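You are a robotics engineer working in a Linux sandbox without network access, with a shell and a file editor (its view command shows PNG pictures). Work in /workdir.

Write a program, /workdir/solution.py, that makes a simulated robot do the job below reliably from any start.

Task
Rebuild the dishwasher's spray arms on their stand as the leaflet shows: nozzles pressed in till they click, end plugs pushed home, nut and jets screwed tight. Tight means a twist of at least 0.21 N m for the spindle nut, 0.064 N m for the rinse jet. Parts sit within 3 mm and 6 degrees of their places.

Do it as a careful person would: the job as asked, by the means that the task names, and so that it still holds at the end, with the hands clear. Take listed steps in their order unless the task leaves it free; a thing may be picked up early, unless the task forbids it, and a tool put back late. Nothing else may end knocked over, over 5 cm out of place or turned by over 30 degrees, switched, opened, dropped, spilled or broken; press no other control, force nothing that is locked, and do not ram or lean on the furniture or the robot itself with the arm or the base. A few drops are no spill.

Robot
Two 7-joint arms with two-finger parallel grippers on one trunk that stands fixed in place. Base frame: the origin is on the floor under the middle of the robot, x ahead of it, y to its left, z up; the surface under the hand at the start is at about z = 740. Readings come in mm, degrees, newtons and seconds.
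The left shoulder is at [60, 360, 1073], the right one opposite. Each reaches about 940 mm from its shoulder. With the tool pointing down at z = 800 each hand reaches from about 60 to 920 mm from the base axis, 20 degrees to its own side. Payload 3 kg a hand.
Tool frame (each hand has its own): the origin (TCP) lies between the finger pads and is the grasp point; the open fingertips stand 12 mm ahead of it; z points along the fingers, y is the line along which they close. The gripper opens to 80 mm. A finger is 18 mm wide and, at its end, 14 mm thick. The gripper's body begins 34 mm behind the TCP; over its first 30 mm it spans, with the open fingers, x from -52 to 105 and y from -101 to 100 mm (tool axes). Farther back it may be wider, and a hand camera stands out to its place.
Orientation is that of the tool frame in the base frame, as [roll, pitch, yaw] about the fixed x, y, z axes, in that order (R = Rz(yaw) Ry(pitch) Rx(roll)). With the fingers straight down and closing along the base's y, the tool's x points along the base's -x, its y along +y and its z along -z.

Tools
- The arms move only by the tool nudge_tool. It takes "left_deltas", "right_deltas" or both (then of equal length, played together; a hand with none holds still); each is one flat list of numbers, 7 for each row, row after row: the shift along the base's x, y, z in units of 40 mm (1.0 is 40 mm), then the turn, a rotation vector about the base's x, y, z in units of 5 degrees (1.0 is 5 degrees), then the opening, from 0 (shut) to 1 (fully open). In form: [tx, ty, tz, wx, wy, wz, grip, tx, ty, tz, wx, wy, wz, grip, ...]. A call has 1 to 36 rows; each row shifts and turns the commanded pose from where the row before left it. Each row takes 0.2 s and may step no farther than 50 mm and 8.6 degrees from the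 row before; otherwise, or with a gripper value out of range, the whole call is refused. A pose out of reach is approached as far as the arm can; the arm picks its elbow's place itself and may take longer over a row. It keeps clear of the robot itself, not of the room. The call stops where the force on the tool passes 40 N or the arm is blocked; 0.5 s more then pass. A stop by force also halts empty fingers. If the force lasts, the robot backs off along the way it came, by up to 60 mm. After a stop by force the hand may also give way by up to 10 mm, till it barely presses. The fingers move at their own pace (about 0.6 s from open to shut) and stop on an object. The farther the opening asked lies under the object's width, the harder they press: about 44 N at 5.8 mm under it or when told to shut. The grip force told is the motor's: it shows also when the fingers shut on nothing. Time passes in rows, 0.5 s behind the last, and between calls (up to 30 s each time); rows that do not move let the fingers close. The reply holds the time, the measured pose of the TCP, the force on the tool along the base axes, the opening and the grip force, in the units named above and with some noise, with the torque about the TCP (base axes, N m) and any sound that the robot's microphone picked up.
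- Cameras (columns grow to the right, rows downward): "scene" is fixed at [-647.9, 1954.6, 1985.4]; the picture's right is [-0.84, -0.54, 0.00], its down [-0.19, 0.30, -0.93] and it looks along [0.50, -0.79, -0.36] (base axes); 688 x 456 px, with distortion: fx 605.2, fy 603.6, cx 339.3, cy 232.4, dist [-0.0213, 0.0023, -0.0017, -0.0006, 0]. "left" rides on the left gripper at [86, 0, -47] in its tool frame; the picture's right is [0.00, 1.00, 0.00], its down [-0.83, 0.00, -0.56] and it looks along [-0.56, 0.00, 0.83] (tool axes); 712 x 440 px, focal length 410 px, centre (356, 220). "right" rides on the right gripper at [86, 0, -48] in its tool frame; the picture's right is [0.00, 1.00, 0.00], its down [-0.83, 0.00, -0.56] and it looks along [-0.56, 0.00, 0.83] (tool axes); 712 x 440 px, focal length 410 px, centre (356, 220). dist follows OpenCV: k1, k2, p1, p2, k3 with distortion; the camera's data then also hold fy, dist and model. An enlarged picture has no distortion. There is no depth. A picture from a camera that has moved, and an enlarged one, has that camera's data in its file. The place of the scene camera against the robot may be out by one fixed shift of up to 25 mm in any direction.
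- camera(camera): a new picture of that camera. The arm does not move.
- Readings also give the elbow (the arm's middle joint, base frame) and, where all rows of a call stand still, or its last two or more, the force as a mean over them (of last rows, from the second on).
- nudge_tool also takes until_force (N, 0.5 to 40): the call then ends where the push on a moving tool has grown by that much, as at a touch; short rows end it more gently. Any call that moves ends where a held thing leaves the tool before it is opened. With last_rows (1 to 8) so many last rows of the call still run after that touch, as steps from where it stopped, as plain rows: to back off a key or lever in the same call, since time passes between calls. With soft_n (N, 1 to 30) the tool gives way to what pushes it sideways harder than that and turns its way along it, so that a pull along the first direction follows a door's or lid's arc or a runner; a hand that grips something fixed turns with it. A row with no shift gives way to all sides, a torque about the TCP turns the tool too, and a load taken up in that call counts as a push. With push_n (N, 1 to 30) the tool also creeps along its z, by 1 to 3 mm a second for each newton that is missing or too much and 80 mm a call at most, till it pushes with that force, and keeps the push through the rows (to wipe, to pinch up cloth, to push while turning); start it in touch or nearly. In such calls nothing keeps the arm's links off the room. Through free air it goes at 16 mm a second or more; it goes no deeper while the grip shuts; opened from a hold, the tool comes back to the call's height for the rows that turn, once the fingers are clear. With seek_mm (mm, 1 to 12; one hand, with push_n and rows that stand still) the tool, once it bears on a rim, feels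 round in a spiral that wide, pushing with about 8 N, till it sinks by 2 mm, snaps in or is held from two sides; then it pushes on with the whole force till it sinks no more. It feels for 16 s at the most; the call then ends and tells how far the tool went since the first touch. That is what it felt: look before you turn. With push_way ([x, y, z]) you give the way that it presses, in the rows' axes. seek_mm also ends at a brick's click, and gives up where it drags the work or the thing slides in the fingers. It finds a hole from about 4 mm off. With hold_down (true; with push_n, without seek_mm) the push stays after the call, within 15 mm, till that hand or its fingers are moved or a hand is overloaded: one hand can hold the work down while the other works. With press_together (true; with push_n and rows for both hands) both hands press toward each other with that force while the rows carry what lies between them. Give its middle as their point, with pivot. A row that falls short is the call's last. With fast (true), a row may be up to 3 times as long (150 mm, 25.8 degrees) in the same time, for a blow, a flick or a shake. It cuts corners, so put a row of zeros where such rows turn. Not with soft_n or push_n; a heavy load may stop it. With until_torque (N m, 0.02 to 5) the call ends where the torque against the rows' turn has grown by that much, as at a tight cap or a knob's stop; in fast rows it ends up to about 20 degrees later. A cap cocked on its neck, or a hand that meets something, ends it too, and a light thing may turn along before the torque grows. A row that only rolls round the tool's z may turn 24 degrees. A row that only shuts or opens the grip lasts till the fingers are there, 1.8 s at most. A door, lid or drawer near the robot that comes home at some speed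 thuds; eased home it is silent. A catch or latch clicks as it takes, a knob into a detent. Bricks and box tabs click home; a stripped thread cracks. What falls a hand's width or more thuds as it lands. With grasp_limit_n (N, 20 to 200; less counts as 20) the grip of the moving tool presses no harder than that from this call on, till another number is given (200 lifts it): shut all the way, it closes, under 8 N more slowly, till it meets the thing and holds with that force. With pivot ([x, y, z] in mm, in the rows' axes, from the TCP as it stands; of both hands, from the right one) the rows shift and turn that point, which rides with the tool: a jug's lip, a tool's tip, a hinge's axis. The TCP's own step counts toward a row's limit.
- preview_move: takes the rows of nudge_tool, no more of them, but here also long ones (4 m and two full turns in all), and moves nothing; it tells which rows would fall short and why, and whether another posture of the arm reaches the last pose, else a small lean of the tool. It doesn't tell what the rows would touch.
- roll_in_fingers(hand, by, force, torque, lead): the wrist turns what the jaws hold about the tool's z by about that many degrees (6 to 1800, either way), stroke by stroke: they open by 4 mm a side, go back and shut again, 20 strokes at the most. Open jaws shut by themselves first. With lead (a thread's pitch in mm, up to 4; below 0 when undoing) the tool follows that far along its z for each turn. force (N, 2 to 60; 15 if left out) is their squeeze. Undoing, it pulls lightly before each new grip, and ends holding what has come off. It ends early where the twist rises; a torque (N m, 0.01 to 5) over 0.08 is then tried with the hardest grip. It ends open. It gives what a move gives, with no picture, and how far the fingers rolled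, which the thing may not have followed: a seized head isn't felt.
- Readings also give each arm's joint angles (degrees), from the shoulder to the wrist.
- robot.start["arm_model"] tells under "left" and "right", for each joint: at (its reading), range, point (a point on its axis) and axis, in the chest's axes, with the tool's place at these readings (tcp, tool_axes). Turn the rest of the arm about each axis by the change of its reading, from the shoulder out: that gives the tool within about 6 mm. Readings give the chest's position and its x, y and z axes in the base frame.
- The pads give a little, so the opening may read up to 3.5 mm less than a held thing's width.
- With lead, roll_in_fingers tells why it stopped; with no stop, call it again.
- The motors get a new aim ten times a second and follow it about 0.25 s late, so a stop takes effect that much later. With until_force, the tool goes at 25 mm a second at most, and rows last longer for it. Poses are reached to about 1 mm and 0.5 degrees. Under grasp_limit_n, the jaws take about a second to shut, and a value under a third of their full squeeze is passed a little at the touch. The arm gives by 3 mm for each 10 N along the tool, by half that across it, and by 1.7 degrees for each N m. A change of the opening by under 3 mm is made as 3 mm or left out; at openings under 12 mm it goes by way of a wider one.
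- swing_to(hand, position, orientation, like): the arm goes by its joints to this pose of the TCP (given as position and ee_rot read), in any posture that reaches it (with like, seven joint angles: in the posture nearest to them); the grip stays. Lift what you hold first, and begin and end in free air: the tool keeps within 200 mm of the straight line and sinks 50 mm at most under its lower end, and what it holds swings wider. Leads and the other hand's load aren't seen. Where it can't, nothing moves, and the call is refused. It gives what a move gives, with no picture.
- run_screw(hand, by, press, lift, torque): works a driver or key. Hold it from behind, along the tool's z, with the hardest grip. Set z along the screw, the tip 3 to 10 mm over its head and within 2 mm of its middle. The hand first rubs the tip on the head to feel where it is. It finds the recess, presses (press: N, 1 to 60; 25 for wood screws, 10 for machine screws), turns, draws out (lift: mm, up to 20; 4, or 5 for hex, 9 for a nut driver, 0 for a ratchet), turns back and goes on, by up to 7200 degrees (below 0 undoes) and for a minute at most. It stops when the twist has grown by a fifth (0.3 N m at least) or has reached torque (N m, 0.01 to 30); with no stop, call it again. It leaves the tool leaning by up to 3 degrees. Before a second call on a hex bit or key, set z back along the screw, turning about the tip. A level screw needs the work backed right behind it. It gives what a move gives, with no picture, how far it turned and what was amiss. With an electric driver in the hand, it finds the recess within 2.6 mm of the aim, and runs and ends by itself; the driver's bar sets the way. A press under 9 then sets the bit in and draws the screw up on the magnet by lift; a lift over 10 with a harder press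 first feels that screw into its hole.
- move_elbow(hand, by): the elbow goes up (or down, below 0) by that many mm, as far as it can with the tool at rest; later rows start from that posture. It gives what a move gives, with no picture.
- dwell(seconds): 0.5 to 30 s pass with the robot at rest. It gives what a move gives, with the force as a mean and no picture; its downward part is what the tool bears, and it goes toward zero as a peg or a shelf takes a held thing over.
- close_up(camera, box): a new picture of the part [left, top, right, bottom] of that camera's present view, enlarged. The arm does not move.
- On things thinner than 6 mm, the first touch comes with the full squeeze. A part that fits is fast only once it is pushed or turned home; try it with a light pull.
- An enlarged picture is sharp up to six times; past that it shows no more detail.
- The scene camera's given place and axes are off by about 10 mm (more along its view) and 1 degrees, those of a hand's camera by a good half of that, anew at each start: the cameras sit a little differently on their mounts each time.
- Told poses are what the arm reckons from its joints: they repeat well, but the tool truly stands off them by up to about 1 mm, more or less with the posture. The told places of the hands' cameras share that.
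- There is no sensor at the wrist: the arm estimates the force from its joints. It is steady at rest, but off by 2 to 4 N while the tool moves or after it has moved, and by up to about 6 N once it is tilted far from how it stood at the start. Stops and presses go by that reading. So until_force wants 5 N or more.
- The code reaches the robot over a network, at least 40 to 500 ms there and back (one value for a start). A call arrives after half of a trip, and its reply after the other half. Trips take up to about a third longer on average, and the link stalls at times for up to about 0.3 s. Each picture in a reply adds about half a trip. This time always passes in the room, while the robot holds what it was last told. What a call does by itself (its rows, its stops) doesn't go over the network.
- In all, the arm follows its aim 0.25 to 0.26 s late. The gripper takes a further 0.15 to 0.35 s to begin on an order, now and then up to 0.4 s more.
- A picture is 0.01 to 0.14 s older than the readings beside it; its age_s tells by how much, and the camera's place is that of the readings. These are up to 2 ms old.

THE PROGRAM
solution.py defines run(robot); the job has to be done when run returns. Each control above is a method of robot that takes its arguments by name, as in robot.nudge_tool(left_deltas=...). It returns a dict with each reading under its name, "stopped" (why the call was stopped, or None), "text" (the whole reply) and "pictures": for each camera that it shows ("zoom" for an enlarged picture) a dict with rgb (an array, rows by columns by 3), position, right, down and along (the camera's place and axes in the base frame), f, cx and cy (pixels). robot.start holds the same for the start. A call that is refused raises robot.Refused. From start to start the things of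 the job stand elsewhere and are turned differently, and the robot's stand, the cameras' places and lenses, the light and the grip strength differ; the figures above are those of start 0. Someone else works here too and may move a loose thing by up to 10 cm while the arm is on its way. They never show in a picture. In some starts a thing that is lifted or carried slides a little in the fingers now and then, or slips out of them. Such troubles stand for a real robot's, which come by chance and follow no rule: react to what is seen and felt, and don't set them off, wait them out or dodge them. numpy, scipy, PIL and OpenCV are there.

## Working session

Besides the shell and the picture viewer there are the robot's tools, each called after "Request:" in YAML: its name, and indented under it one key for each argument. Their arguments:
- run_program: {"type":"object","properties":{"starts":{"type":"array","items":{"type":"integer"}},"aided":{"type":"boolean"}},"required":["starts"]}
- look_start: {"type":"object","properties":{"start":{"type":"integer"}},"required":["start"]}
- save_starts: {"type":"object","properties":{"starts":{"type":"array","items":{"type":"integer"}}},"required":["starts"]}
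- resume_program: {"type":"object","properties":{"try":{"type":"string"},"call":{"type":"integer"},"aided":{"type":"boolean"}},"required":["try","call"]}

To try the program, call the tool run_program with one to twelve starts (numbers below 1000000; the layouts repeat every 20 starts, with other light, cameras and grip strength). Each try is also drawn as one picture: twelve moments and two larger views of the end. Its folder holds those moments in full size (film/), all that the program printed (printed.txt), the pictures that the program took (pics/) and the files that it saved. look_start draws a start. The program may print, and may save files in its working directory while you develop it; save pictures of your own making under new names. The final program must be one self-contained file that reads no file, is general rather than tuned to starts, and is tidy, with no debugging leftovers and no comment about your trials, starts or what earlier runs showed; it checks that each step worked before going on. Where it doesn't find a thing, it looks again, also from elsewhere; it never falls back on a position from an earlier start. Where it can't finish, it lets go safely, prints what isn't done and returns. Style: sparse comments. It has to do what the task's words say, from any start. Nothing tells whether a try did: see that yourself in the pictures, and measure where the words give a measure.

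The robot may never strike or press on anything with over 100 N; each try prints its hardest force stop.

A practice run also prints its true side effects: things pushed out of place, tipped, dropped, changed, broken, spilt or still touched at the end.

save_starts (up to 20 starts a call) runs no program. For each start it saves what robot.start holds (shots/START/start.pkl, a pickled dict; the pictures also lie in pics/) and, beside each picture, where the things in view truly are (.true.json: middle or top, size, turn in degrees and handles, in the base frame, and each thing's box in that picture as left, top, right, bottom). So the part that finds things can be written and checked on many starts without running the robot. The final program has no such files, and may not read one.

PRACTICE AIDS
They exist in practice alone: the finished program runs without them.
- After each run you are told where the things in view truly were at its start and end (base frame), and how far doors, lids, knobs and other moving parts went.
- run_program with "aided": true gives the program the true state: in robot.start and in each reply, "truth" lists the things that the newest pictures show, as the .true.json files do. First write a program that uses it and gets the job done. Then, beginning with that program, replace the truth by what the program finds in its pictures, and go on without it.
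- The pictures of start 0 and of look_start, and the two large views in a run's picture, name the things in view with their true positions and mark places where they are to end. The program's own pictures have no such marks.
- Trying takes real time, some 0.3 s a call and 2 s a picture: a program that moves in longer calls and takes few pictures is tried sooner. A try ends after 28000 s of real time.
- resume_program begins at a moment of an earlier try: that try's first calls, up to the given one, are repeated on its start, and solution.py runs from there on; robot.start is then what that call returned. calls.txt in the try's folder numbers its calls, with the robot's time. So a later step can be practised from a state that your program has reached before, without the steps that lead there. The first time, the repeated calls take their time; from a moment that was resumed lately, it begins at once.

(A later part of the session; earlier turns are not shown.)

Request:
run_program:
  starts: [0,2,3,5,7,8,10,13,14,16]
  aided: true

```text
start 0: the program ran to its end; ended at 71 s after 42 calls; force stops 0; side effects: none; picture: runs/006_start0/film.png
truly, at the start (base frame, mm): spray arm stand middle [547.0, -85.0, 793.0], turned -95.0 degrees; bearing bush middle [470.0, -304.0, 769.0], turned -97.0 degrees; steel wash arm middle [595.0, 325.0, 774.0], turned 0.0 degrees; steel rinse arm middle [569.0, -449.0, 768.0], turned -97.0 degrees; thrust ring middle [534.0, -312.0, 764.0], turned -97.0 degrees; arm end plug middle [655.0, 211.0, 775.0], turned -94.0 degrees; arm end plug middle [723.0, 211.0, 775.0], turned -94.0 degrees; spindle nut middle [617.0, -381.0, 768.0], turned -97.0 degrees; blue wash nozzle middle [426.0, 216.0, 748.0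], turned 171.0 degrees; blue wash nozzle middle [595.0, 195.0, 763.0], turned -90.0 degrees; red wash nozzle middle [661.0, 383.0, 748.0], turned 127.0 degrees; rinse jet middle [703.0, -331.0, 765.0], turned -97.0 degrees; rinse jet middle [696.0, -391.0, 765.0], turned -97.0 degrees; grey nozzle board middle [595.0, 250.0, 750.0], turned -90.0 degrees; grey draining board middle [577.0, -372.0, 750.0], turned -97.0 degrees; spray arm leaflet middle [874.0, -144.0, 873.0], turned -89.0 degrees
truly, at the end (base frame, mm): spray arm stand middle [547.0, -85.0, 793.0], turned -95.0 degrees; bearing bush middle [470.0, -304.0, 769.0], turned -97.0 degrees; steel wash arm middle [595.0, 325.0, 774.0], turned 0.0 degrees; square coupling middle [467.0, -371.0, 775.0], turned -97.0 degrees; steel rinse arm middle [569.0, -449.0, 768.0], turned -97.0 degrees; thrust ring middle [534.0, -312.0, 764.0], turned -97.0 degrees; arm end plug middle [655.0, 211.0, 775.0], turned -94.0 degrees; arm end plug middle [723.0, 211.0, 775.0], turned -94.0 degrees; spindle nut middle [617.0, -381.0, 768.0], turned -97.0 degrees; blue wash nozzle middle [426.0, 216.0, 748.0], turned 171.0 degrees; blue wash nozzle middle [500.0, 119.0, 749.0], turned -54.0 degrees; blue wash nozzle middle [540.0, 195.0, 763.0], turned -90.0 degrees; blue wash nozzle middle [595.0, 195.0, 763.0], turned -90.0 degrees; red wash nozzle middle [661.0, 383.0, 748.0], turned 127.0 degrees; rinse jet middle [703.0, -331.0, 765.0], turned -97.0 degrees; rinse jet middle [696.0, -391.0, 765.0], turned -97.0 degrees

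start 2: the program ran to its end; ended at 76 s after 42 calls; force stops 0; side effects: none; picture: runs/006_start2/film.png
truly, at the start (base frame, mm): spray arm stand middle [674.0, -88.0, 793.0], turned 174.0 degrees; bearing bush middle [506.0, -348.0, 769.0], turned -73.0 degrees; steel wash arm middle [682.0, 374.0, 774.0], turned -5.0 degrees; square coupling middle [530.0, -411.0, 775.0], turned -73.0 degrees; steel rinse arm middle [655.0, -442.0, 768.0], turned -73.0 degrees; thrust ring middle [568.0, -329.0, 764.0], turned -73.0 degrees; arm end plug middle [731.0, 255.0, 775.0], turned -99.0 degrees; arm end plug middle [799.0, 249.0, 775.0], turned -99.0 degrees; spindle nut middle [671.0, -360.0, 768.0], turned -73.0 degrees; blue wash nozzle middle [473.0, 195.0, 748.0], turned -34.0 degrees; blue wash nozzle middle [500.0, 165.0, 748.0], turned 176.0 degrees; blue wash nozzle middle [561.0, 255.0, 763.0], turned 164.0 degrees; blue wash nozzle middle [670.0, 245.0, 763.0], turned -95.0 degrees; red wash nozzle middle [547.0, 122.0, 748.0], turned -167.0 degrees; red wash nozzle middle [676.0, 304.0, 763.0], turned -95.0 degrees; rinse jet middle [730.0, -279.0, 765.0], turned -73.0 degrees
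truly, at the end (base frame, mm): spray arm stand middle [674.0, -88.0, 793.0], turned 174.0 degrees; bearing bush middle [506.0, -348.0, 769.0], turned -73.0 degrees; steel wash arm middle [682.0, 374.0, 774.0], turned -5.0 degrees; square coupling middle [530.0, -411.0, 775.0], turned -73.0 degrees; steel rinse arm middle [655.0, -442.0, 768.0], turned -73.0 degrees; thrust ring middle [568.0, -329.0, 764.0], turned -73.0 degrees; arm end plug middle [731.0, 255.0, 775.0], turned -99.0 degrees; arm end plug middle [799.0, 249.0, 775.0], turned -99.0 degrees; spindle nut middle [671.0, -360.0, 768.0], turned -73.0 degrees; blue wash nozzle middle [473.0, 195.0, 748.0], turned -34.0 degrees; blue wash nozzle middle [500.0, 165.0, 748.0], turned 176.0 degrees; blue wash nozzle middle [561.0, 255.0, 763.0], turned 164.0 degrees; blue wash nozzle middle [670.0, 245.0, 763.0], turned -95.0 degrees; red wash nozzle middle [547.0, 122.0, 748.0], turned -167.0 degrees; red wash nozzle middle [676.0, 304.0, 763.0], turned -95.0 degrees; rinse jet middle [730.0, -279.0, 765.0], turned -73.0 degrees

start 3: the program ran to its end; ended at 66 s after 42 calls; force stops 0; side effects: none; picture: runs/006_start3/film.png
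truly, at the start (base frame, mm): spray arm stand middle [484.0, 77.0, 793.0], turned 81.0 degrees; bearing bush middle [418.0, -165.0, 769.0], turned -99.0 degrees; steel wash arm middle [530.0, 418.0, 774.0], turned 1.0 degrees; square coupling middle [412.0, -232.0, 775.0], turned -99.0 degrees; steel rinse arm middle [510.0, -315.0, 768.0], turned -99.0 degrees; thrust ring middle [482.0, -176.0, 764.0], turned -99.0 degrees; arm end plug middle [591.0, 305.0, 775.0], turned -93.0 degrees; arm end plug middle [659.0, 306.0, 775.0], turned -93.0 degrees; spindle nut middle [562.0, -250.0, 768.0], turned -99.0 degrees; blue wash nozzle middle [421.0, 347.0, 763.0], turned -89.0 degrees; blue wash nozzle middle [518.0, 477.0, 748.0], turned -22.0 degrees; blue wash nozzle middle [476.0, 288.0, 763.0], turned -89.0 degrees; blue wash nozzle middle [531.0, 288.0, 763.0], turned -89.0 degrees; red wash nozzle middle [421.0, 287.0, 763.0], turned -89.0 degrees; red wash nozzle middle [362.0, 345.0, 748.0], turned -132.0 degrees; rinse jet middle [650.0, -204.0, 765.0], turned -99.0 degrees
truly, at the end (base frame, mm): spray arm stand middle [484.0, 77.0, 793.0], turned 81.0 degrees; bearing bush middle [418.0, -165.0, 769.0], turned -99.0 degrees; steel wash arm middle [530.0, 418.0, 774.0], turned 1.0 degrees; square coupling middle [412.0, -232.0, 775.0], turned -99.0 degrees; steel rinse arm middle [510.0, -315.0, 768.0], turned -99.0 degrees; thrust ring middle [482.0, -176.0, 764.0], turned -99.0 degrees; arm end plug middle [591.0, 305.0, 775.0], turned -93.0 degrees; arm end plug middle [659.0, 306.0, 775.0], turned -93.0 degrees; spindle nut middle [562.0, -250.0, 768.0], turned -99.0 degrees; blue wash nozzle middle [421.0, 347.0, 763.0], turned -89.0 degrees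; blue wash nozzle middle [518.0, 477.0, 748.0], turned -22.0 degrees; blue wash nozzle middle [476.0, 288.0, 763.0], turned -89.0 degrees; blue wash nozzle middle [531.0, 288.0, 763.0], turned -89.0 degrees; red wash nozzle middle [421.0, 287.0, 763.0], turned -89.0 degrees; red wash nozzle middle [362.0, 345.0, 748.0], turned -132.0 degrees; rinse jet middle [650.0, -204.0, 765.0], turned -99.0 degrees

start 5: the program ran to its end; ended at 77 s after 42 calls; force stops 0; side effects: none; picture: runs/006_start5/film.png
truly, at the start (base frame, mm): spray arm stand middle [685.0, -92.0, 793.0], turned -111.0 degrees; bearing bush middle [541.0, -321.0, 769.0], turned -99.0 degrees; steel wash arm middle [656.0, 302.0, 774.0], turned -3.0 degrees; square coupling middle [535.0, -388.0, 775.0], turned -99.0 degrees; steel rinse arm middle [634.0, -470.0, 768.0], turned -99.0 degrees; thrust ring middle [605.0, -331.0, 764.0], turned -99.0 degrees; arm end plug middle [711.0, 186.0, 775.0], turned -96.0 degrees; arm end plug middle [779.0, 183.0, 775.0], turned -96.0 degrees; spindle nut middle [685.0, -404.0, 768.0], turned -99.0 degrees; blue wash nozzle middle [543.0, 238.0, 763.0], turned -93.0 degrees; blue wash nozzle middle [598.0, 235.0, 763.0], turned -93.0 degrees; blue wash nozzle middle [505.0, 110.0, 748.0], turned 146.0 degrees; blue wash nozzle middle [650.0, 173.0, 763.0], turned -93.0 degrees; red wash nozzle middle [475.0, 227.0, 748.0], turned 75.0 degrees; red wash nozzle middle [620.0, 376.0, 748.0], turned 27.0 degrees; rinse jet middle [773.0, -358.0, 765.0], turned -99.0 degrees
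truly, at the end (base frame, mm): spray arm stand middle [685.0, -92.0, 793.0], turned -111.0 degrees; bearing bush middle [541.0, -321.0, 769.0], turned -99.0 degrees; steel wash arm middle [656.0, 302.0, 774.0], turned -3.0 degrees; square coupling middle [535.0, -388.0, 775.0], turned -99.0 degrees; steel rinse arm middle [634.0, -470.0, 768.0], turned -99.0 degrees; thrust ring middle [605.0, -331.0, 764.0], turned -99.0 degrees; arm end plug middle [711.0, 186.0, 775.0], turned -96.0 degrees; arm end plug middle [779.0, 183.0, 775.0], turned -96.0 degrees; spindle nut middle [685.0, -404.0, 768.0], turned -99.0 degrees; blue wash nozzle middle [543.0, 238.0, 763.0], turned -93.0 degrees; blue wash nozzle middle [598.0, 235.0, 763.0], turned -93.0 degrees; blue wash nozzle middle [505.0, 110.0, 748.0], turned 146.0 degrees; blue wash nozzle middle [650.0, 173.0, 763.0], turned -93.0 degrees; red wash nozzle middle [475.0, 227.0, 748.0], turned 75.0 degrees; red wash nozzle middle [620.0, 376.0, 748.0], turned 27.0 degrees; rinse jet middle [773.0, -358.0, 765.0], turned -99.0 degrees

start 7: the program ran to its end; ended at 71 s after 42 calls; force stops 0; side effects: none; picture: runs/006_start7/film.png
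truly, at the start (base frame, mm): spray arm stand middle [582.0, -94.0, 793.0], turned -13.0 degrees; bearing bush middle [498.0, -260.0, 769.0], turned -88.0 degrees; steel wash arm middle [595.0, 375.0, 774.0], turned 0.0 degrees; square coupling middle [506.0, -327.0, 775.0], turned -88.0 degrees; steel rinse arm middle [618.0, -389.0, 768.0], turned -88.0 degrees; thrust ring middle [563.0, -258.0, 764.0], turned -88.0 degrees; arm end plug middle [655.0, 261.0, 775.0], turned -94.0 degrees; arm end plug middle [723.0, 261.0, 775.0], turned -94.0 degrees; spindle nut middle [655.0, -315.0, 768.0], turned -88.0 degrees; blue wash nozzle middle [425.0, 312.0, 748.0], turned -60.0 degrees; blue wash nozzle middle [600.0, 172.0, 748.0], turned 50.0 degrees; blue wash nozzle middle [540.0, 245.0, 763.0], turned -90.0 degrees; blue wash nozzle middle [595.0, 245.0, 763.0], turned -90.0 degrees; red wash nozzle middle [500.0, 176.0, 748.0], turned -70.0 degrees; red wash nozzle middle [595.0, 305.0, 763.0], turned -90.0 degrees; rinse jet middle [733.0, -252.0, 765.0], turned -88.0 degrees
truly, at the end (base frame, mm): spray arm stand middle [582.0, -94.0, 793.0], turned -13.0 degrees; bearing bush middle [498.0, -260.0, 769.0], turned -88.0 degrees; steel wash arm middle [595.0, 375.0, 774.0], turned 0.0 degrees; square coupling middle [506.0, -327.0, 775.0], turned -88.0 degrees; steel rinse arm middle [618.0, -389.0, 768.0], turned -88.0 degrees; thrust ring middle [563.0, -258.0, 764.0], turned -88.0 degrees; arm end plug middle [655.0, 261.0, 775.0], turned -94.0 degrees; arm end plug middle [723.0, 261.0, 775.0], turned -94.0 degrees; spindle nut middle [655.0, -315.0, 768.0], turned -88.0 degrees; blue wash nozzle middle [425.0, 312.0, 748.0], turned -60.0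 degrees; blue wash nozzle middle [600.0, 172.0, 748.0], turned 50.0 degrees; blue wash nozzle middle [540.0, 245.0, 763.0], turned -90.0 degrees; blue wash nozzle middle [595.0, 245.0, 763.0], turned -90.0 degrees; red wash nozzle middle [500.0, 176.0, 748.0], turned -70.0 degrees; red wash nozzle middle [595.0, 305.0, 763.0], turned -90.0 degrees; rinse jet middle [733.0, -252.0, 765.0], turned -88.0 degrees

start 8: the program ran to its end; ended at 87 s after 42 calls; force stops 0; side effects: none; picture: runs/006_start8/film.png
truly, at the start (base frame, mm): spray arm stand middle [626.0, 66.0, 793.0], turned -165.0 degrees; bearing bush middle [504.0, -250.0, 769.0], turned -73.0 degrees; steel wash arm middle [645.0, 475.0, 774.0], turned 0.0 degrees; square coupling middle [529.0, -313.0, 775.0], turned -73.0 degrees; steel rinse arm middle [653.0, -343.0, 768.0], turned -73.0 degrees; thrust ring middle [566.0, -231.0, 764.0], turned -73.0 degrees; arm end plug middle [705.0, 361.0, 775.0], turned -94.0 degrees; arm end plug middle [773.0, 361.0, 775.0], turned -94.0 degrees; spindle nut middle [670.0, -261.0, 768.0], turned -73.0 degrees; blue wash nozzle middle [472.0, 344.0, 748.0], turned -80.0 degrees; blue wash nozzle middle [467.0, 369.0, 748.0], turned 151.0 degrees; blue wash nozzle middle [561.0, 527.0, 748.0], turned -84.0 degrees; blue wash nozzle middle [683.0, 280.0, 748.0], turned -14.0 degrees; red wash nozzle middle [514.0, 279.0, 748.0], turned -89.0 degrees; red wash nozzle middle [645.0, 405.0, 763.0], turned -90.0 degrees; rinse jet middle [728.0, -180.0, 765.0], turned -73.0 degrees
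truly, at the end (base frame, mm): spray arm stand middle [626.0, 66.0, 793.0], turned -165.0 degrees; bearing bush middle [504.0, -250.0, 769.0], turned -73.0 degrees; steel wash arm middle [645.0, 475.0, 774.0], turned 0.0 degrees; square coupling middle [529.0, -313.0, 775.0], turned -73.0 degrees; steel rinse arm middle [653.0, -343.0, 768.0], turned -73.0 degrees; thrust ring middle [566.0, -231.0, 764.0], turned -73.0 degrees; arm end plug middle [705.0, 361.0, 775.0], turned -94.0 degrees; arm end plug middle [773.0, 361.0, 775.0], turned -94.0 degrees; spindle nut middle [670.0, -261.0, 768.0], turned -73.0 degrees; blue wash nozzle middle [472.0, 344.0, 748.0], turned -80.0 degrees; blue wash nozzle middle [467.0, 369.0, 748.0], turned 151.0 degrees; blue wash nozzle middle [561.0, 527.0, 748.0], turned -84.0 degrees; blue wash nozzle middle [683.0, 280.0, 748.0], turned -14.0 degrees; red wash nozzle middle [514.0, 279.0, 748.0], turned -89.0 degrees; red wash nozzle middle [645.0, 405.0, 763.0], turned -90.0 degrees; rinse jet middle [728.0, -180.0, 765.0], turned -73.0 degrees

start 10: the program ran to its end; ended at 75 s after 42 calls; force stops 0; side effects: none; picture: runs/006_start10/film.png
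truly, at the start (base frame, mm): spray arm stand middle [550.0, 97.0, 793.0], turned 52.0 degrees; bearing bush middle [469.0, -130.0, 769.0], turned -100.0 degrees; steel wash arm middle [592.0, 518.0, 774.0], turned -6.0 degrees; square coupling middle [462.0, -197.0, 775.0], turned -100.0 degrees; steel rinse arm middle [560.0, -280.0, 768.0], turned -100.0 degrees; thrust ring middle [533.0, -141.0, 764.0], turned -100.0 degrees; arm end plug middle [641.0, 398.0, 775.0], turned -100.0 degrees; arm end plug middle [708.0, 392.0, 775.0], turned -100.0 degrees; spindle nut middle [611.0, -215.0, 768.0], turned -100.0 degrees; blue wash nozzle middle [459.0, 317.0, 748.0], turned 128.0 degrees; blue wash nozzle middle [442.0, 273.0, 748.0], turned -167.0 degrees; blue wash nozzle middle [525.0, 394.0, 763.0], turned -96.0 degrees; blue wash nozzle middle [600.0, 319.0, 750.0], turned -177.0 degrees; red wash nozzle middle [499.0, 578.0, 748.0], turned 30.0 degrees; red wash nozzle middle [585.0, 448.0, 763.0], turned -96.0 degrees; rinse jet middle [700.0, -169.0, 765.0], turned -100.0 degrees
truly, at the end (base frame, mm): spray arm stand middle [550.0, 97.0, 793.0], turned 52.0 degrees; bearing bush middle [469.0, -130.0, 769.0], turned -100.0 degrees; steel wash arm middle [592.0, 518.0, 774.0], turned -6.0 degrees; square coupling middle [462.0, -197.0, 775.0], turned -100.0 degrees; steel rinse arm middle [560.0, -280.0, 768.0], turned -100.0 degrees; thrust ring middle [533.0, -141.0, 764.0], turned -100.0 degrees; arm end plug middle [641.0, 398.0, 775.0], turned -100.0 degrees; arm end plug middle [708.0, 392.0, 775.0], turned -100.0 degrees; spindle nut middle [611.0, -215.0, 768.0], turned -100.0 degrees; blue wash nozzle middle [459.0, 317.0, 748.0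], turned 128.0 degrees; blue wash nozzle middle [442.0, 273.0, 748.0], turned -167.0 degrees; blue wash nozzle middle [525.0, 394.0, 763.0], turned -96.0 degrees; red wash nozzle middle [499.0, 578.0, 748.0], turned 30.0 degrees; red wash nozzle middle [585.0, 448.0, 763.0], turned -96.0 degrees; rinse jet middle [700.0, -169.0, 765.0], turned -100.0 degrees; rinse jet middle [690.0, -228.0, 765.0], turned -100.0 degrees

start 13: the program ran to its end; ended at 69 s after 42 calls; force stops 0; side effects: none; picture: runs/006_start13/film.png
truly, at the start (base frame, mm): spray arm stand middle [605.0, 5.0, 793.0], turned 175.0 degrees; bearing bush middle [530.0, -231.0, 769.0], turned -100.0 degrees; steel wash arm middle [632.0, 319.0, 774.0], turned -4.0 degrees; square coupling middle [523.0, -298.0, 775.0], turned -100.0 degrees; steel rinse arm middle [620.0, -382.0, 768.0], turned -100.0 degrees; thrust ring middle [594.0, -243.0, 764.0], turned -100.0 degrees; arm end plug middle [685.0, 202.0, 775.0], turned -97.0 degrees; arm end plug middle [752.0, 198.0, 775.0], turned -97.0 degrees; spindle nut middle [672.0, -317.0, 768.0], turned -100.0 degrees; blue wash nozzle middle [667.0, 120.0, 748.0], turned -73.0 degrees; blue wash nozzle middle [569.0, 193.0, 763.0], turned -94.0 degrees; blue wash nozzle middle [596.0, 123.0, 748.0], turned -104.0 degrees; red wash nozzle middle [462.0, 234.0, 748.0], turned -175.0 degrees; rinse jet middle [761.0, -272.0, 765.0], turned -100.0 degrees; rinse jet middle [751.0, -331.0, 765.0], turned -100.0 degrees; grey nozzle board middle [627.0, 244.0, 750.0], turned -94.0 degrees
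truly, at the end (base frame, mm): spray arm stand middle [605.0, 5.0, 793.0], turned 175.0 degrees; bearing bush middle [530.0, -231.0, 769.0], turned -100.0 degrees; steel wash arm middle [632.0, 319.0, 774.0], turned -4.0 degrees; square coupling middle [523.0, -298.0, 775.0], turned -100.0 degrees; steel rinse arm middle [620.0, -382.0, 768.0], turned -100.0 degrees; thrust ring middle [594.0, -243.0, 764.0], turned -100.0 degrees; arm end plug middle [685.0, 202.0, 775.0], turned -97.0 degrees; arm end plug middle [752.0, 198.0, 775.0], turned -97.0 degrees; spindle nut middle [672.0, -317.0, 768.0], turned -100.0 degrees; blue wash nozzle middle [502.0, 129.0, 748.0], turned -17.0 degrees; blue wash nozzle middle [667.0, 120.0, 748.0], turned -73.0 degrees; blue wash nozzle middle [569.0, 193.0, 763.0], turned -94.0 degrees; blue wash nozzle middle [596.0, 123.0, 748.0], turned -104.0 degrees; red wash nozzle middle [462.0, 234.0, 748.0], turned -175.0 degrees; rinse jet middle [761.0, -272.0, 765.0], turned -100.0 degrees; rinse jet middle [751.0, -331.0, 765.0], turned -100.0 degrees

start 14: the program ran to its end; ended at 71 s after 42 calls; force stops 0; side effects: none; picture: runs/006_start14/film.png
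truly, at the start (base frame, mm): spray arm stand middle [638.0, 28.0, 793.0], turned -78.0 degrees; bearing bush middle [523.0, -276.0, 769.0], turned -77.0 degrees; steel wash arm middle [650.0, 401.0, 774.0], turned -5.0 degrees; square coupling middle [544.0, -340.0, 775.0], turned -77.0 degrees; steel rinse arm middle [666.0, -378.0, 768.0], turned -77.0 degrees; thrust ring middle [586.0, -260.0, 764.0], turned -77.0 degrees; arm end plug middle [699.0, 283.0, 775.0], turned -98.0 degrees; arm end plug middle [767.0, 277.0, 775.0], turned -98.0 degrees; spindle nut middle [688.0, -298.0, 768.0], turned -77.0 degrees; blue wash nozzle middle [534.0, 341.0, 763.0], turned -95.0 degrees; blue wash nozzle middle [589.0, 337.0, 763.0], turned -95.0 degrees; blue wash nozzle middle [583.0, 277.0, 763.0], turned -95.0 degrees; blue wash nozzle middle [638.0, 272.0, 763.0], turned -95.0 degrees; red wash nozzle middle [543.0, 213.0, 748.0], turned -46.0 degrees; red wash nozzle middle [644.0, 332.0, 763.0], turned -95.0 degrees; rinse jet middle [752.0, -221.0, 765.0], turned -77.0 degrees
truly, at the end (base frame, mm): spray arm stand middle [638.0, 28.0, 793.0], turned -78.0 degrees; bearing bush middle [523.0, -276.0, 769.0], turned -77.0 degrees; steel wash arm middle [650.0, 401.0, 774.0], turned -5.0 degrees; square coupling middle [544.0, -340.0, 775.0], turned -77.0 degrees; steel rinse arm middle [666.0, -378.0, 768.0], turned -77.0 degrees; thrust ring middle [586.0, -260.0, 764.0], turned -77.0 degrees; arm end plug middle [699.0, 283.0, 775.0], turned -98.0 degrees; arm end plug middle [767.0, 277.0, 775.0], turned -98.0 degrees; spindle nut middle [688.0, -298.0, 768.0], turned -77.0 degrees; blue wash nozzle middle [534.0, 341.0, 763.0], turned -95.0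 degrees; blue wash nozzle middle [589.0, 337.0, 763.0], turned -95.0 degrees; blue wash nozzle middle [583.0, 277.0, 763.0], turned -95.0 degrees; blue wash nozzle middle [638.0, 272.0, 763.0], turned -95.0 degrees; red wash nozzle middle [543.0, 213.0, 748.0], turned -46.0 degrees; red wash nozzle middle [644.0, 332.0, 763.0], turned -95.0 degrees; rinse jet middle [752.0, -221.0, 765.0], turned -77.0 degrees

start 16: the program ran to its end; ended at 72 s after 42 calls; force stops 0; side effects: none; picture: runs/006_start16/film.png
truly, at the start (base frame, mm): spray arm stand middle [446.0, -14.0, 793.0], turned 15.0 degrees; bearing bush middle [341.0, -288.0, 769.0], turned -88.0 degrees; steel wash arm middle [482.0, 413.0, 774.0], turned -5.0 degrees; square coupling middle [348.0, -355.0, 775.0], turned -88.0 degrees; steel rinse arm middle [460.0, -418.0, 768.0], turned -88.0 degrees; thrust ring middle [406.0, -286.0, 764.0], turned -88.0 degrees; arm end plug middle [531.0, 294.0, 775.0], turned -98.0 degrees; arm end plug middle [599.0, 288.0, 775.0], turned -98.0 degrees; spindle nut middle [498.0, -344.0, 768.0], turned -88.0 degrees; blue wash nozzle middle [366.0, 353.0, 763.0], turned -95.0 degrees; blue wash nozzle middle [286.0, 284.0, 748.0], turned 135.0 degrees; blue wash nozzle middle [380.0, 186.0, 748.0], turned 41.0 degrees; blue wash nozzle middle [488.0, 211.0, 748.0], turned -127.0 degrees; red wash nozzle middle [361.0, 293.0, 763.0], turned -95.0 degrees; red wash nozzle middle [475.0, 343.0, 763.0], turned -95.0 degrees; rinse jet middle [576.0, -282.0, 765.0], turned -88.0 degrees
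truly, at the end (base frame, mm): spray arm stand middle [446.0, -14.0, 793.0], turned 15.0 degrees; bearing bush middle [341.0, -288.0, 769.0], turned -88.0 degrees; steel wash arm middle [482.0, 413.0, 774.0], turned -5.0 degrees; square coupling middle [348.0, -355.0, 775.0], turned -88.0 degrees; steel rinse arm middle [460.0, -418.0, 768.0], turned -88.0 degrees; thrust ring middle [406.0, -286.0, 764.0], turned -88.0 degrees; arm end plug middle [531.0, 294.0, 775.0], turned -98.0 degrees; arm end plug middle [599.0, 288.0, 775.0], turned -98.0 degrees; spindle nut middle [498.0, -344.0, 768.0], turned -88.0 degrees; blue wash nozzle middle [366.0, 353.0, 763.0], turned -95.0 degrees; blue wash nozzle middle [286.0, 284.0, 748.0], turned 135.0 degrees; blue wash nozzle middle [380.0, 186.0, 748.0], turned 41.0 degrees; blue wash nozzle middle [488.0, 211.0, 748.0], turned -127.0 degrees; red wash nozzle middle [361.0, 293.0, 763.0], turned -95.0 degrees; red wash nozzle middle [475.0, 343.0, 763.0], turned -95.0 degrees; rinse jet middle [576.0, -282.0, 765.0], turned -88.0 degrees
```

```bash
cd /workdir && ls . src dev runs && cat src/a_geom.py src/b_parts.py
```

```text
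.:
__pycache__
dev
pics
runs
shots
solution.py
src
start0

dev:
base0.py
build.sh
hooks.py
lib.py
m_survey.py
mont.py
t1.py
t2.py
t3.py
t4.py
t5.py
t5b.py

runs:
002_start0
003_start0
004_start0
005_start0
005_start1
005_start2
005_start3
005_start4
005_start6
006_start0
006_start10
006_start13
006_start14
006_start16
006_start2
006_start3
006_start5
006_start7
006_start8

src:
a_geom.py
b_parts.py
c_fit.py
d_arm.py
"""Rebuilds the dishwasher's spray arms on their stand with two arms and their hand cameras."""
import itertools

import cv2
import numpy as np
from scipy.optimize import least_squares
from scipy.spatial.transform import Rotation

EX, EY, EZ = np.eye(3)
DOWN = np.diag([-1.0, 1.0, -1.0])


# ---------------------------------------------------------------- geometry

def vec(*v):
    return np.array(v, float)


def norm(v):
    return float(np.linalg.norm(v))


def unit(v):
    v = np.asarray(v, float)
    return v / np.maximum(np.linalg.norm(v, axis=-1, keepdims=True), 1e-9)


def turn(w):
    return Rotation.from_rotvec(np.asarray(w, float), degrees=True).as_matrix()


def turn_of(R):
    return Rotation.from_matrix(R).as_rotvec(degrees=True)


def rx(a):
    return turn(EX * a)


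def ry(a):
    return turn(EY * a)


def rz(a):
    return turn(EZ * a)


def wrap(a, period=360.0):
    return (a + period / 2) % period - period / 2


def heading(v):
    return float(np.degrees(np.arctan2(v[1], v[0])))


def angle(a, b):
    return float(np.degrees(np.arccos(np.clip(unit(a) @ unit(b), -1, 1))))


def swing(a, b):
    """The smallest rotation that takes direction a to b."""
    axis = np.cross(a, b)
    if norm(axis) < 1e-9:
        axis = np.cross(a, EX if abs(unit(a)[0]) < 0.9 else EY)
    return turn(unit(axis) * angle(a, b))


class Pose:
    def __init__(self, p=(0, 0, 0), R=None):
        self.p = np.array(p, float)
        self.R = np.eye(3) if R is None else np.array(R, float)

    def __matmul__(self, other):
        return Pose(self(other.p), self.R @ other.R)

    def __call__(self, points):
        return np.asarray(points, float) @ self.R.T + self.p

    def inv(self):
        return Pose(-self.R.T @ self.p, self.R.T)

    def shifted(self, d):
        return Pose(self.p + d, self.R)

    def nudged(self, x):
        return Pose(self.p + x[:3], turn(x[3:]) @ self.R)

    def toward(self, other, share):
        return self.nudged(share * self.gap(other))

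    def gap(self, other):
        return np.r_[other.p - self.p, turn_of(other.R @ self.R.T)]

    @property
    def yaw(self):
        return heading(self.R[:, 0])


class Shape:
    """A rigid body as convex solids (they hide things) and the edges that a picture shows."""

    def __init__(self):
        self.solids, self.lines, self.rings, self.cones = [], [], [], []
        self.hulls = []

    def _solid(self, normals, offsets, hull):
        self.solids.append((np.array(normals, float), np.array(offsets, float)))
        self.hulls.append(np.array(hull, float))
        self.cloud = np.vstack(self.hulls)
        self.middle = (self.cloud.min(0) + self.cloud.max(0)) / 2
        self.radius = np.linalg.norm(self.cloud - self.middle, axis=1).max()

    def line(self, a, b, n1=EZ, n2=EZ, fillet=0.0):
        self.lines.append((vec(*a), vec(*b), vec(*n1), vec(*n2), fillet))
        return self

    def loop(self, points):
        for a, b in zip(points, points[1:] + points[:1]):
            self.line(a, b)
        return self

    def ring(self, radius, z, at=(0, 0)):
        self.rings.append((vec(*at, z), radius))
        return self

    def box(self, size, z, at=(0, 0), fillet=0.0, edges='tsb'):
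        """A block standing on height z; edges picks its top, side and bottom edges."""
        half = vec(*size) / 2
        mid = vec(*at, z + half[2])
        normals = np.r_[np.eye(3), -np.eye(3)]
        core, hull = half - fillet, []
        for k, i, j in ((0, 1, 2), (1, 0, 2), (2, 0, 1)):
            for si, sj in itertools.product((-1, 1), repeat=2):
                n1, n2, along = si * np.eye(3)[i], sj * np.eye(3)[j], np.eye(3)[k]
                c = mid + n1 * core[i] + n2 * core[j]
                hull += list(c + (n1 + n2) * fillet + np.outer(np.linspace(-1, 1, 2 + int(half[k] / 4)), along * half))
                if ('s' if k == 2 else 't' if sj > 0 else 'b') in edges:
                    self.line(c - along * core, c + along * core, n1, n2, fillet)
        self._solid(normals, np.r_[half, half] + normals @ mid - 0.35 * fillet, hull)
        return self

    def lathe(self, profile, faint=()):
        """A convex round body from (radius, z) pairs, bottom to top; faint rims are not looked for."""
        a = np.arange(24) * np.pi / 12
        around = np.c_[np.cos(a), np.sin(a), 0 * a]
        normals, offsets = [-EZ, EZ], [-profile[0][1], profile[-1][1]]
        for (r0, z0), (r1, z1) in zip(profile, profile[1:]):
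            n = unit(around * (z1 - z0) + EZ * (r0 - r1))
            normals += list(n)
            offsets += list(np.sum(n * (around * r0 * 0.985 + EZ * z0), 1))
            self.cones.append((r0, z0, r1, z1))
        self._solid(normals, offsets, np.vstack([around[::2] * r + EZ * z for r, z in profile]))
        for k, (r, z) in enumerate(profile):
            if k not in faint:
                self.ring(r, z)
        return self

    def hexagon(self, flats, z0, z1):
        sides = np.array([rz(60 * k) @ EX for k in range(6)])
        tips = [rz(30) @ n * flats / np.sqrt(3) for n in sides]
        self._solid(np.r_[sides, [-EZ, EZ]], [flats / 2] * 6 + [-z0, z1],
                    [t + EZ * z for t in tips for z in (z0, z1)])
        for z in (z0, z1):
            self.loop([t + EZ * z for t in tips])
        for t in tips:
            self.line(t + EZ * z0, t + EZ * z1)
        return self

    def distance(self, points):
        return np.min([(points @ normals.T - offsets).max(1) for normals, offsets in self.solids], 0)

    def hides(self, eye, points, margin=0.08):
        hidden = np.zeros(len(points), bool)
        for normals, offsets in self.solids:
            out = normals @ eye - offsets + margin
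            rate = (points - eye) @ normals.T
            t = -out / np.where(np.abs(rate) < 1e-9, 1e-9, rate)
            enter = np.where(rate < 0, t, 0).max(1)
            leave = np.where(rate >= 0, t, 1).min(1)
            hidden |= np.maximum(enter, 0) < np.minimum(leave, 1)
        return hidden

    def edges(self, eye, step):
        """Points and tangents of the edges that can be seen from eye, in the shape's frame."""
        points, tangents = [], []

        def straight(a, b):
            n = max(1, int(min(norm(b - a) / step, 40)))
            points.append(a + np.outer((np.arange(n) + 1) / (n + 1), b - a))
            tangents.append(np.tile(unit(b - a), (n, 1)))

        for a, b, n1, n2, fillet in self.lines:
            out = n1 * 0
            if fillet:
                f1, f2 = n1 @ (eye - a), n2 @ (eye - a)
                out = fillet * unit(n1 + n2 if f1 * f2 > 0 else n1 * abs(f2) + n2 * abs(f1))
            straight(a + out, b + out)
        for centre, r in self.rings:
            n = int(np.clip(6.28 * r / step, 10, 90))
            a = np.arange(n) * 2 * np.pi / n
            points.append(centre + r * np.c_[np.cos(a), np.sin(a), 0 * a])
            tangents.append(np.c_[-np.sin(a), np.cos(a), 0 * a])
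        for r0, z0, r1, z1 in self.cones:
            c = (r0 + (r1 - r0) * (eye[2] - z0) / (z1 - z0)) / max(norm(eye[:2]), 1e-6)
            if abs(c) < 0.95 and z1 - z0 > 0.8 * step:
                for side in (-1, 1):
                    a = np.arctan2(eye[1], eye[0]) + side * np.arccos(c)
                    way = vec(np.cos(a), np.sin(a), 0)
                    straight(way * r0 + EZ * z0, way * r1 + EZ * z1)
        points, tangents = np.vstack(points), np.vstack(tangents)
        seen = ~self.hides(eye, points)
        return points[seen], tangents[seen]


def clearance(shape, pose, others):
    """About how far a shape is from the nearest of the (shape, pose) pairs, up to 30 mm."""
    least = 30.0
    for other, at in others:
        between = at.inv() @ pose
        if other.distance(between(shape.middle)[None])[0] < shape.radius + least:
            least = min(least, other.distance(between(shape.cloud)).min(),
                        shape.distance(between.inv()(other.cloud)).min())
    return least
# ---------------------------------------------------------------- the things (mm)

TABLE = 740.0
BOARD_TOP = 20.0
PLATE_TOP = 10.0
BOSS_TOP = 30.0
SPINDLE_TOP = 107.0
WASH_HOLES = {'blue': (-82, -48, 48, 82), 'red': (-116, 116)}
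WASH_END = 145.0
RINSE_HOLES = (-92, 92)
MOUNT = Pose((85.8, 0, -47.5), ry(-34.23) @ rz(90))


def rectangle(x, y, z):
    return [(x / 2, y / 2, z), (-x / 2, y / 2, z), (-x / 2, -y / 2, z), (x / 2, -y / 2, z)]


def stand_shape():
    s = Shape().box((260, 110, PLATE_TOP), 0, fillet=1.5, edges='t')
    s.lathe([(19.75, PLATE_TOP), (19.75, BOSS_TOP - 1), (19.2, BOSS_TOP - 0.4)], faint=[2])
    s.lathe([(4.9, BOSS_TOP), (4.9, SPINDLE_TOP - 0.9), (4.2, SPINDLE_TOP - 0.2)], faint=[0, 1])
    for x in (-100, 100):
        s.box((9.8, 51.8, 23.5), PLATE_TOP, (x, 0), 0.6, 's')
        for k in (-1, 1):
            s.box((9.8, 4.6, 11.5), 33.5, (x, k * 23.6), 0.6, 't')
            s.line((x + k * 4.3, -17, 32.9), (x + k * 4.3, 17, 32.9), k * EX, EZ, 0.6)
    return s


def wash_shape():
    s = Shape().box((2 * WASH_END, 36, 18), 0).box((36, 36, 10), 18, edges='ts').loop(rectangle(20.6, 20.6, 28))
    for x in WASH_HOLES['blue'] + WASH_HOLES['red']:
        s.ring(4.5, 18, (x, 0))
    for x in (-WASH_END, WASH_END):
        s.loop([(x, 15, 15), (x, -15, 15), (x, -15, 3), (x, 15, 3)])
    return s


def rinse_shape():
    s = Shape().box((220, 18, 12), 0).box((31.8, 31.8, 16), 0).ring(5.7, 16)
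    for x in RINSE_HOLES:
        s.ring(4, 12, (x, 0))
    return s


def coupling_shape():
    s = Shape().box((19.7, 19.7, 10), 0, fillet=1, edges='sb').box((32, 32, 10), 10, fillet=1, edges='tb')
    return s.box((19.7, 19.7, 10), 20, fillet=1, edges='ts').ring(5.6, 0).ring(5.6, 30)


def leaflet_shape():
    """A tent card; its printed face looks along -x."""
    s = Shape()
    face = [vec(-96.5, -210, 0), vec(-96.5, 210, 0), vec(0, 210, 265), vec(0, -210, 265)]
    slopes = unit([(-265, 0, 96.5), (265, 0, 96.5)])
    rim = [a + (b - a) * t for a, b in zip(face, face[1:] + face[:1]) for t in np.linspace(0, 1, 20)]
    s._solid(np.r_[slopes, [EY, -EY, -EZ]], [slopes[0, 2] * 265] * 2 + [210, 210, 0], rim)
    return s.loop(face)


def finger_shape(width):
    s = Shape()
    for k in (-1, 1):
        y = k * width / 2
        s.box((17.5, 14, 17.5), -5.5, (0, y + k * 7), edges='')
        s.box((20, 17, 28.5), -34, (0, y + k * 16.5), edges='')
        s.line((8.75, y + k * 9, -3), (8.75, y + k * 9, 8))
        s.line((8.75, y + k * 13.8, -2), (8.75, y + k * 13.8, 8))
        s.line((8.75, y + k * 1.5, -5.5), (8.75, y + k * 7, -5.5))
        s.line((5.25, y + k * 1.5, 8.5), (5.25, y + k * 11, 8.5), EX, EZ, 3.5)
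    return s


def hand_shape():
    s = Shape().box((36, 202, 26), -60).box((50, 204, 44), -104).box((22, 32, 36), -81, (-41, 0))
    s.box((20, 26, 36), -83, (86, 0)).box((12, 26, 24), -81, (102, 0)).box((56, 12, 26), -92, (50, 0))
    return s.lathe([(70, -290), (70, -125), (48, -104)])


STAND, BOARD, LEAFLET, HAND = stand_shape(), Shape().box((310, 220, 20), 0, edges='t'), leaflet_shape(), hand_shape()
WASH_ARM, RINSE_ARM, COUPLING = wash_shape(), rinse_shape(), coupling_shape()
BUSH = Shape().lathe([(16, 0), (16, 3.9)]).lathe([(9.6, 3.9), (9.6, 16.5), (8.1, 18)]).ring(5.5, 0).ring(5.5, 18)
RING = Shape().lathe([(14, 0.2), (14, 7.6)]).ring(5.6, 0).ring(5.6, 7.8)
NUT = Shape().lathe([(15.85, 0.3), (15.85, 15.6)]).ring(5.3, 0).ring(5.3, 15.8)
NOZZLE = Shape().lathe([(2.8, -7), (4.2, -5.5), (4.2, 0)], faint=[1, 2]).lathe([(8.5, 0), (8.5, 11.1), (6, 14)]).ring(2.2, 14.2)
JET = Shape().lathe([(2.8, -6), (3.7, -5), (3.7, 0)], faint=[1, 2]).hexagon(14.7, 0, 11).lathe([(5, 11), (3, 16)])
PLUG = Shape().box((18, 36, 14), 0, fillet=1.6).box((11.4, 29.4, 17.2), 12.8, fillet=1.2, edges='ts')
```

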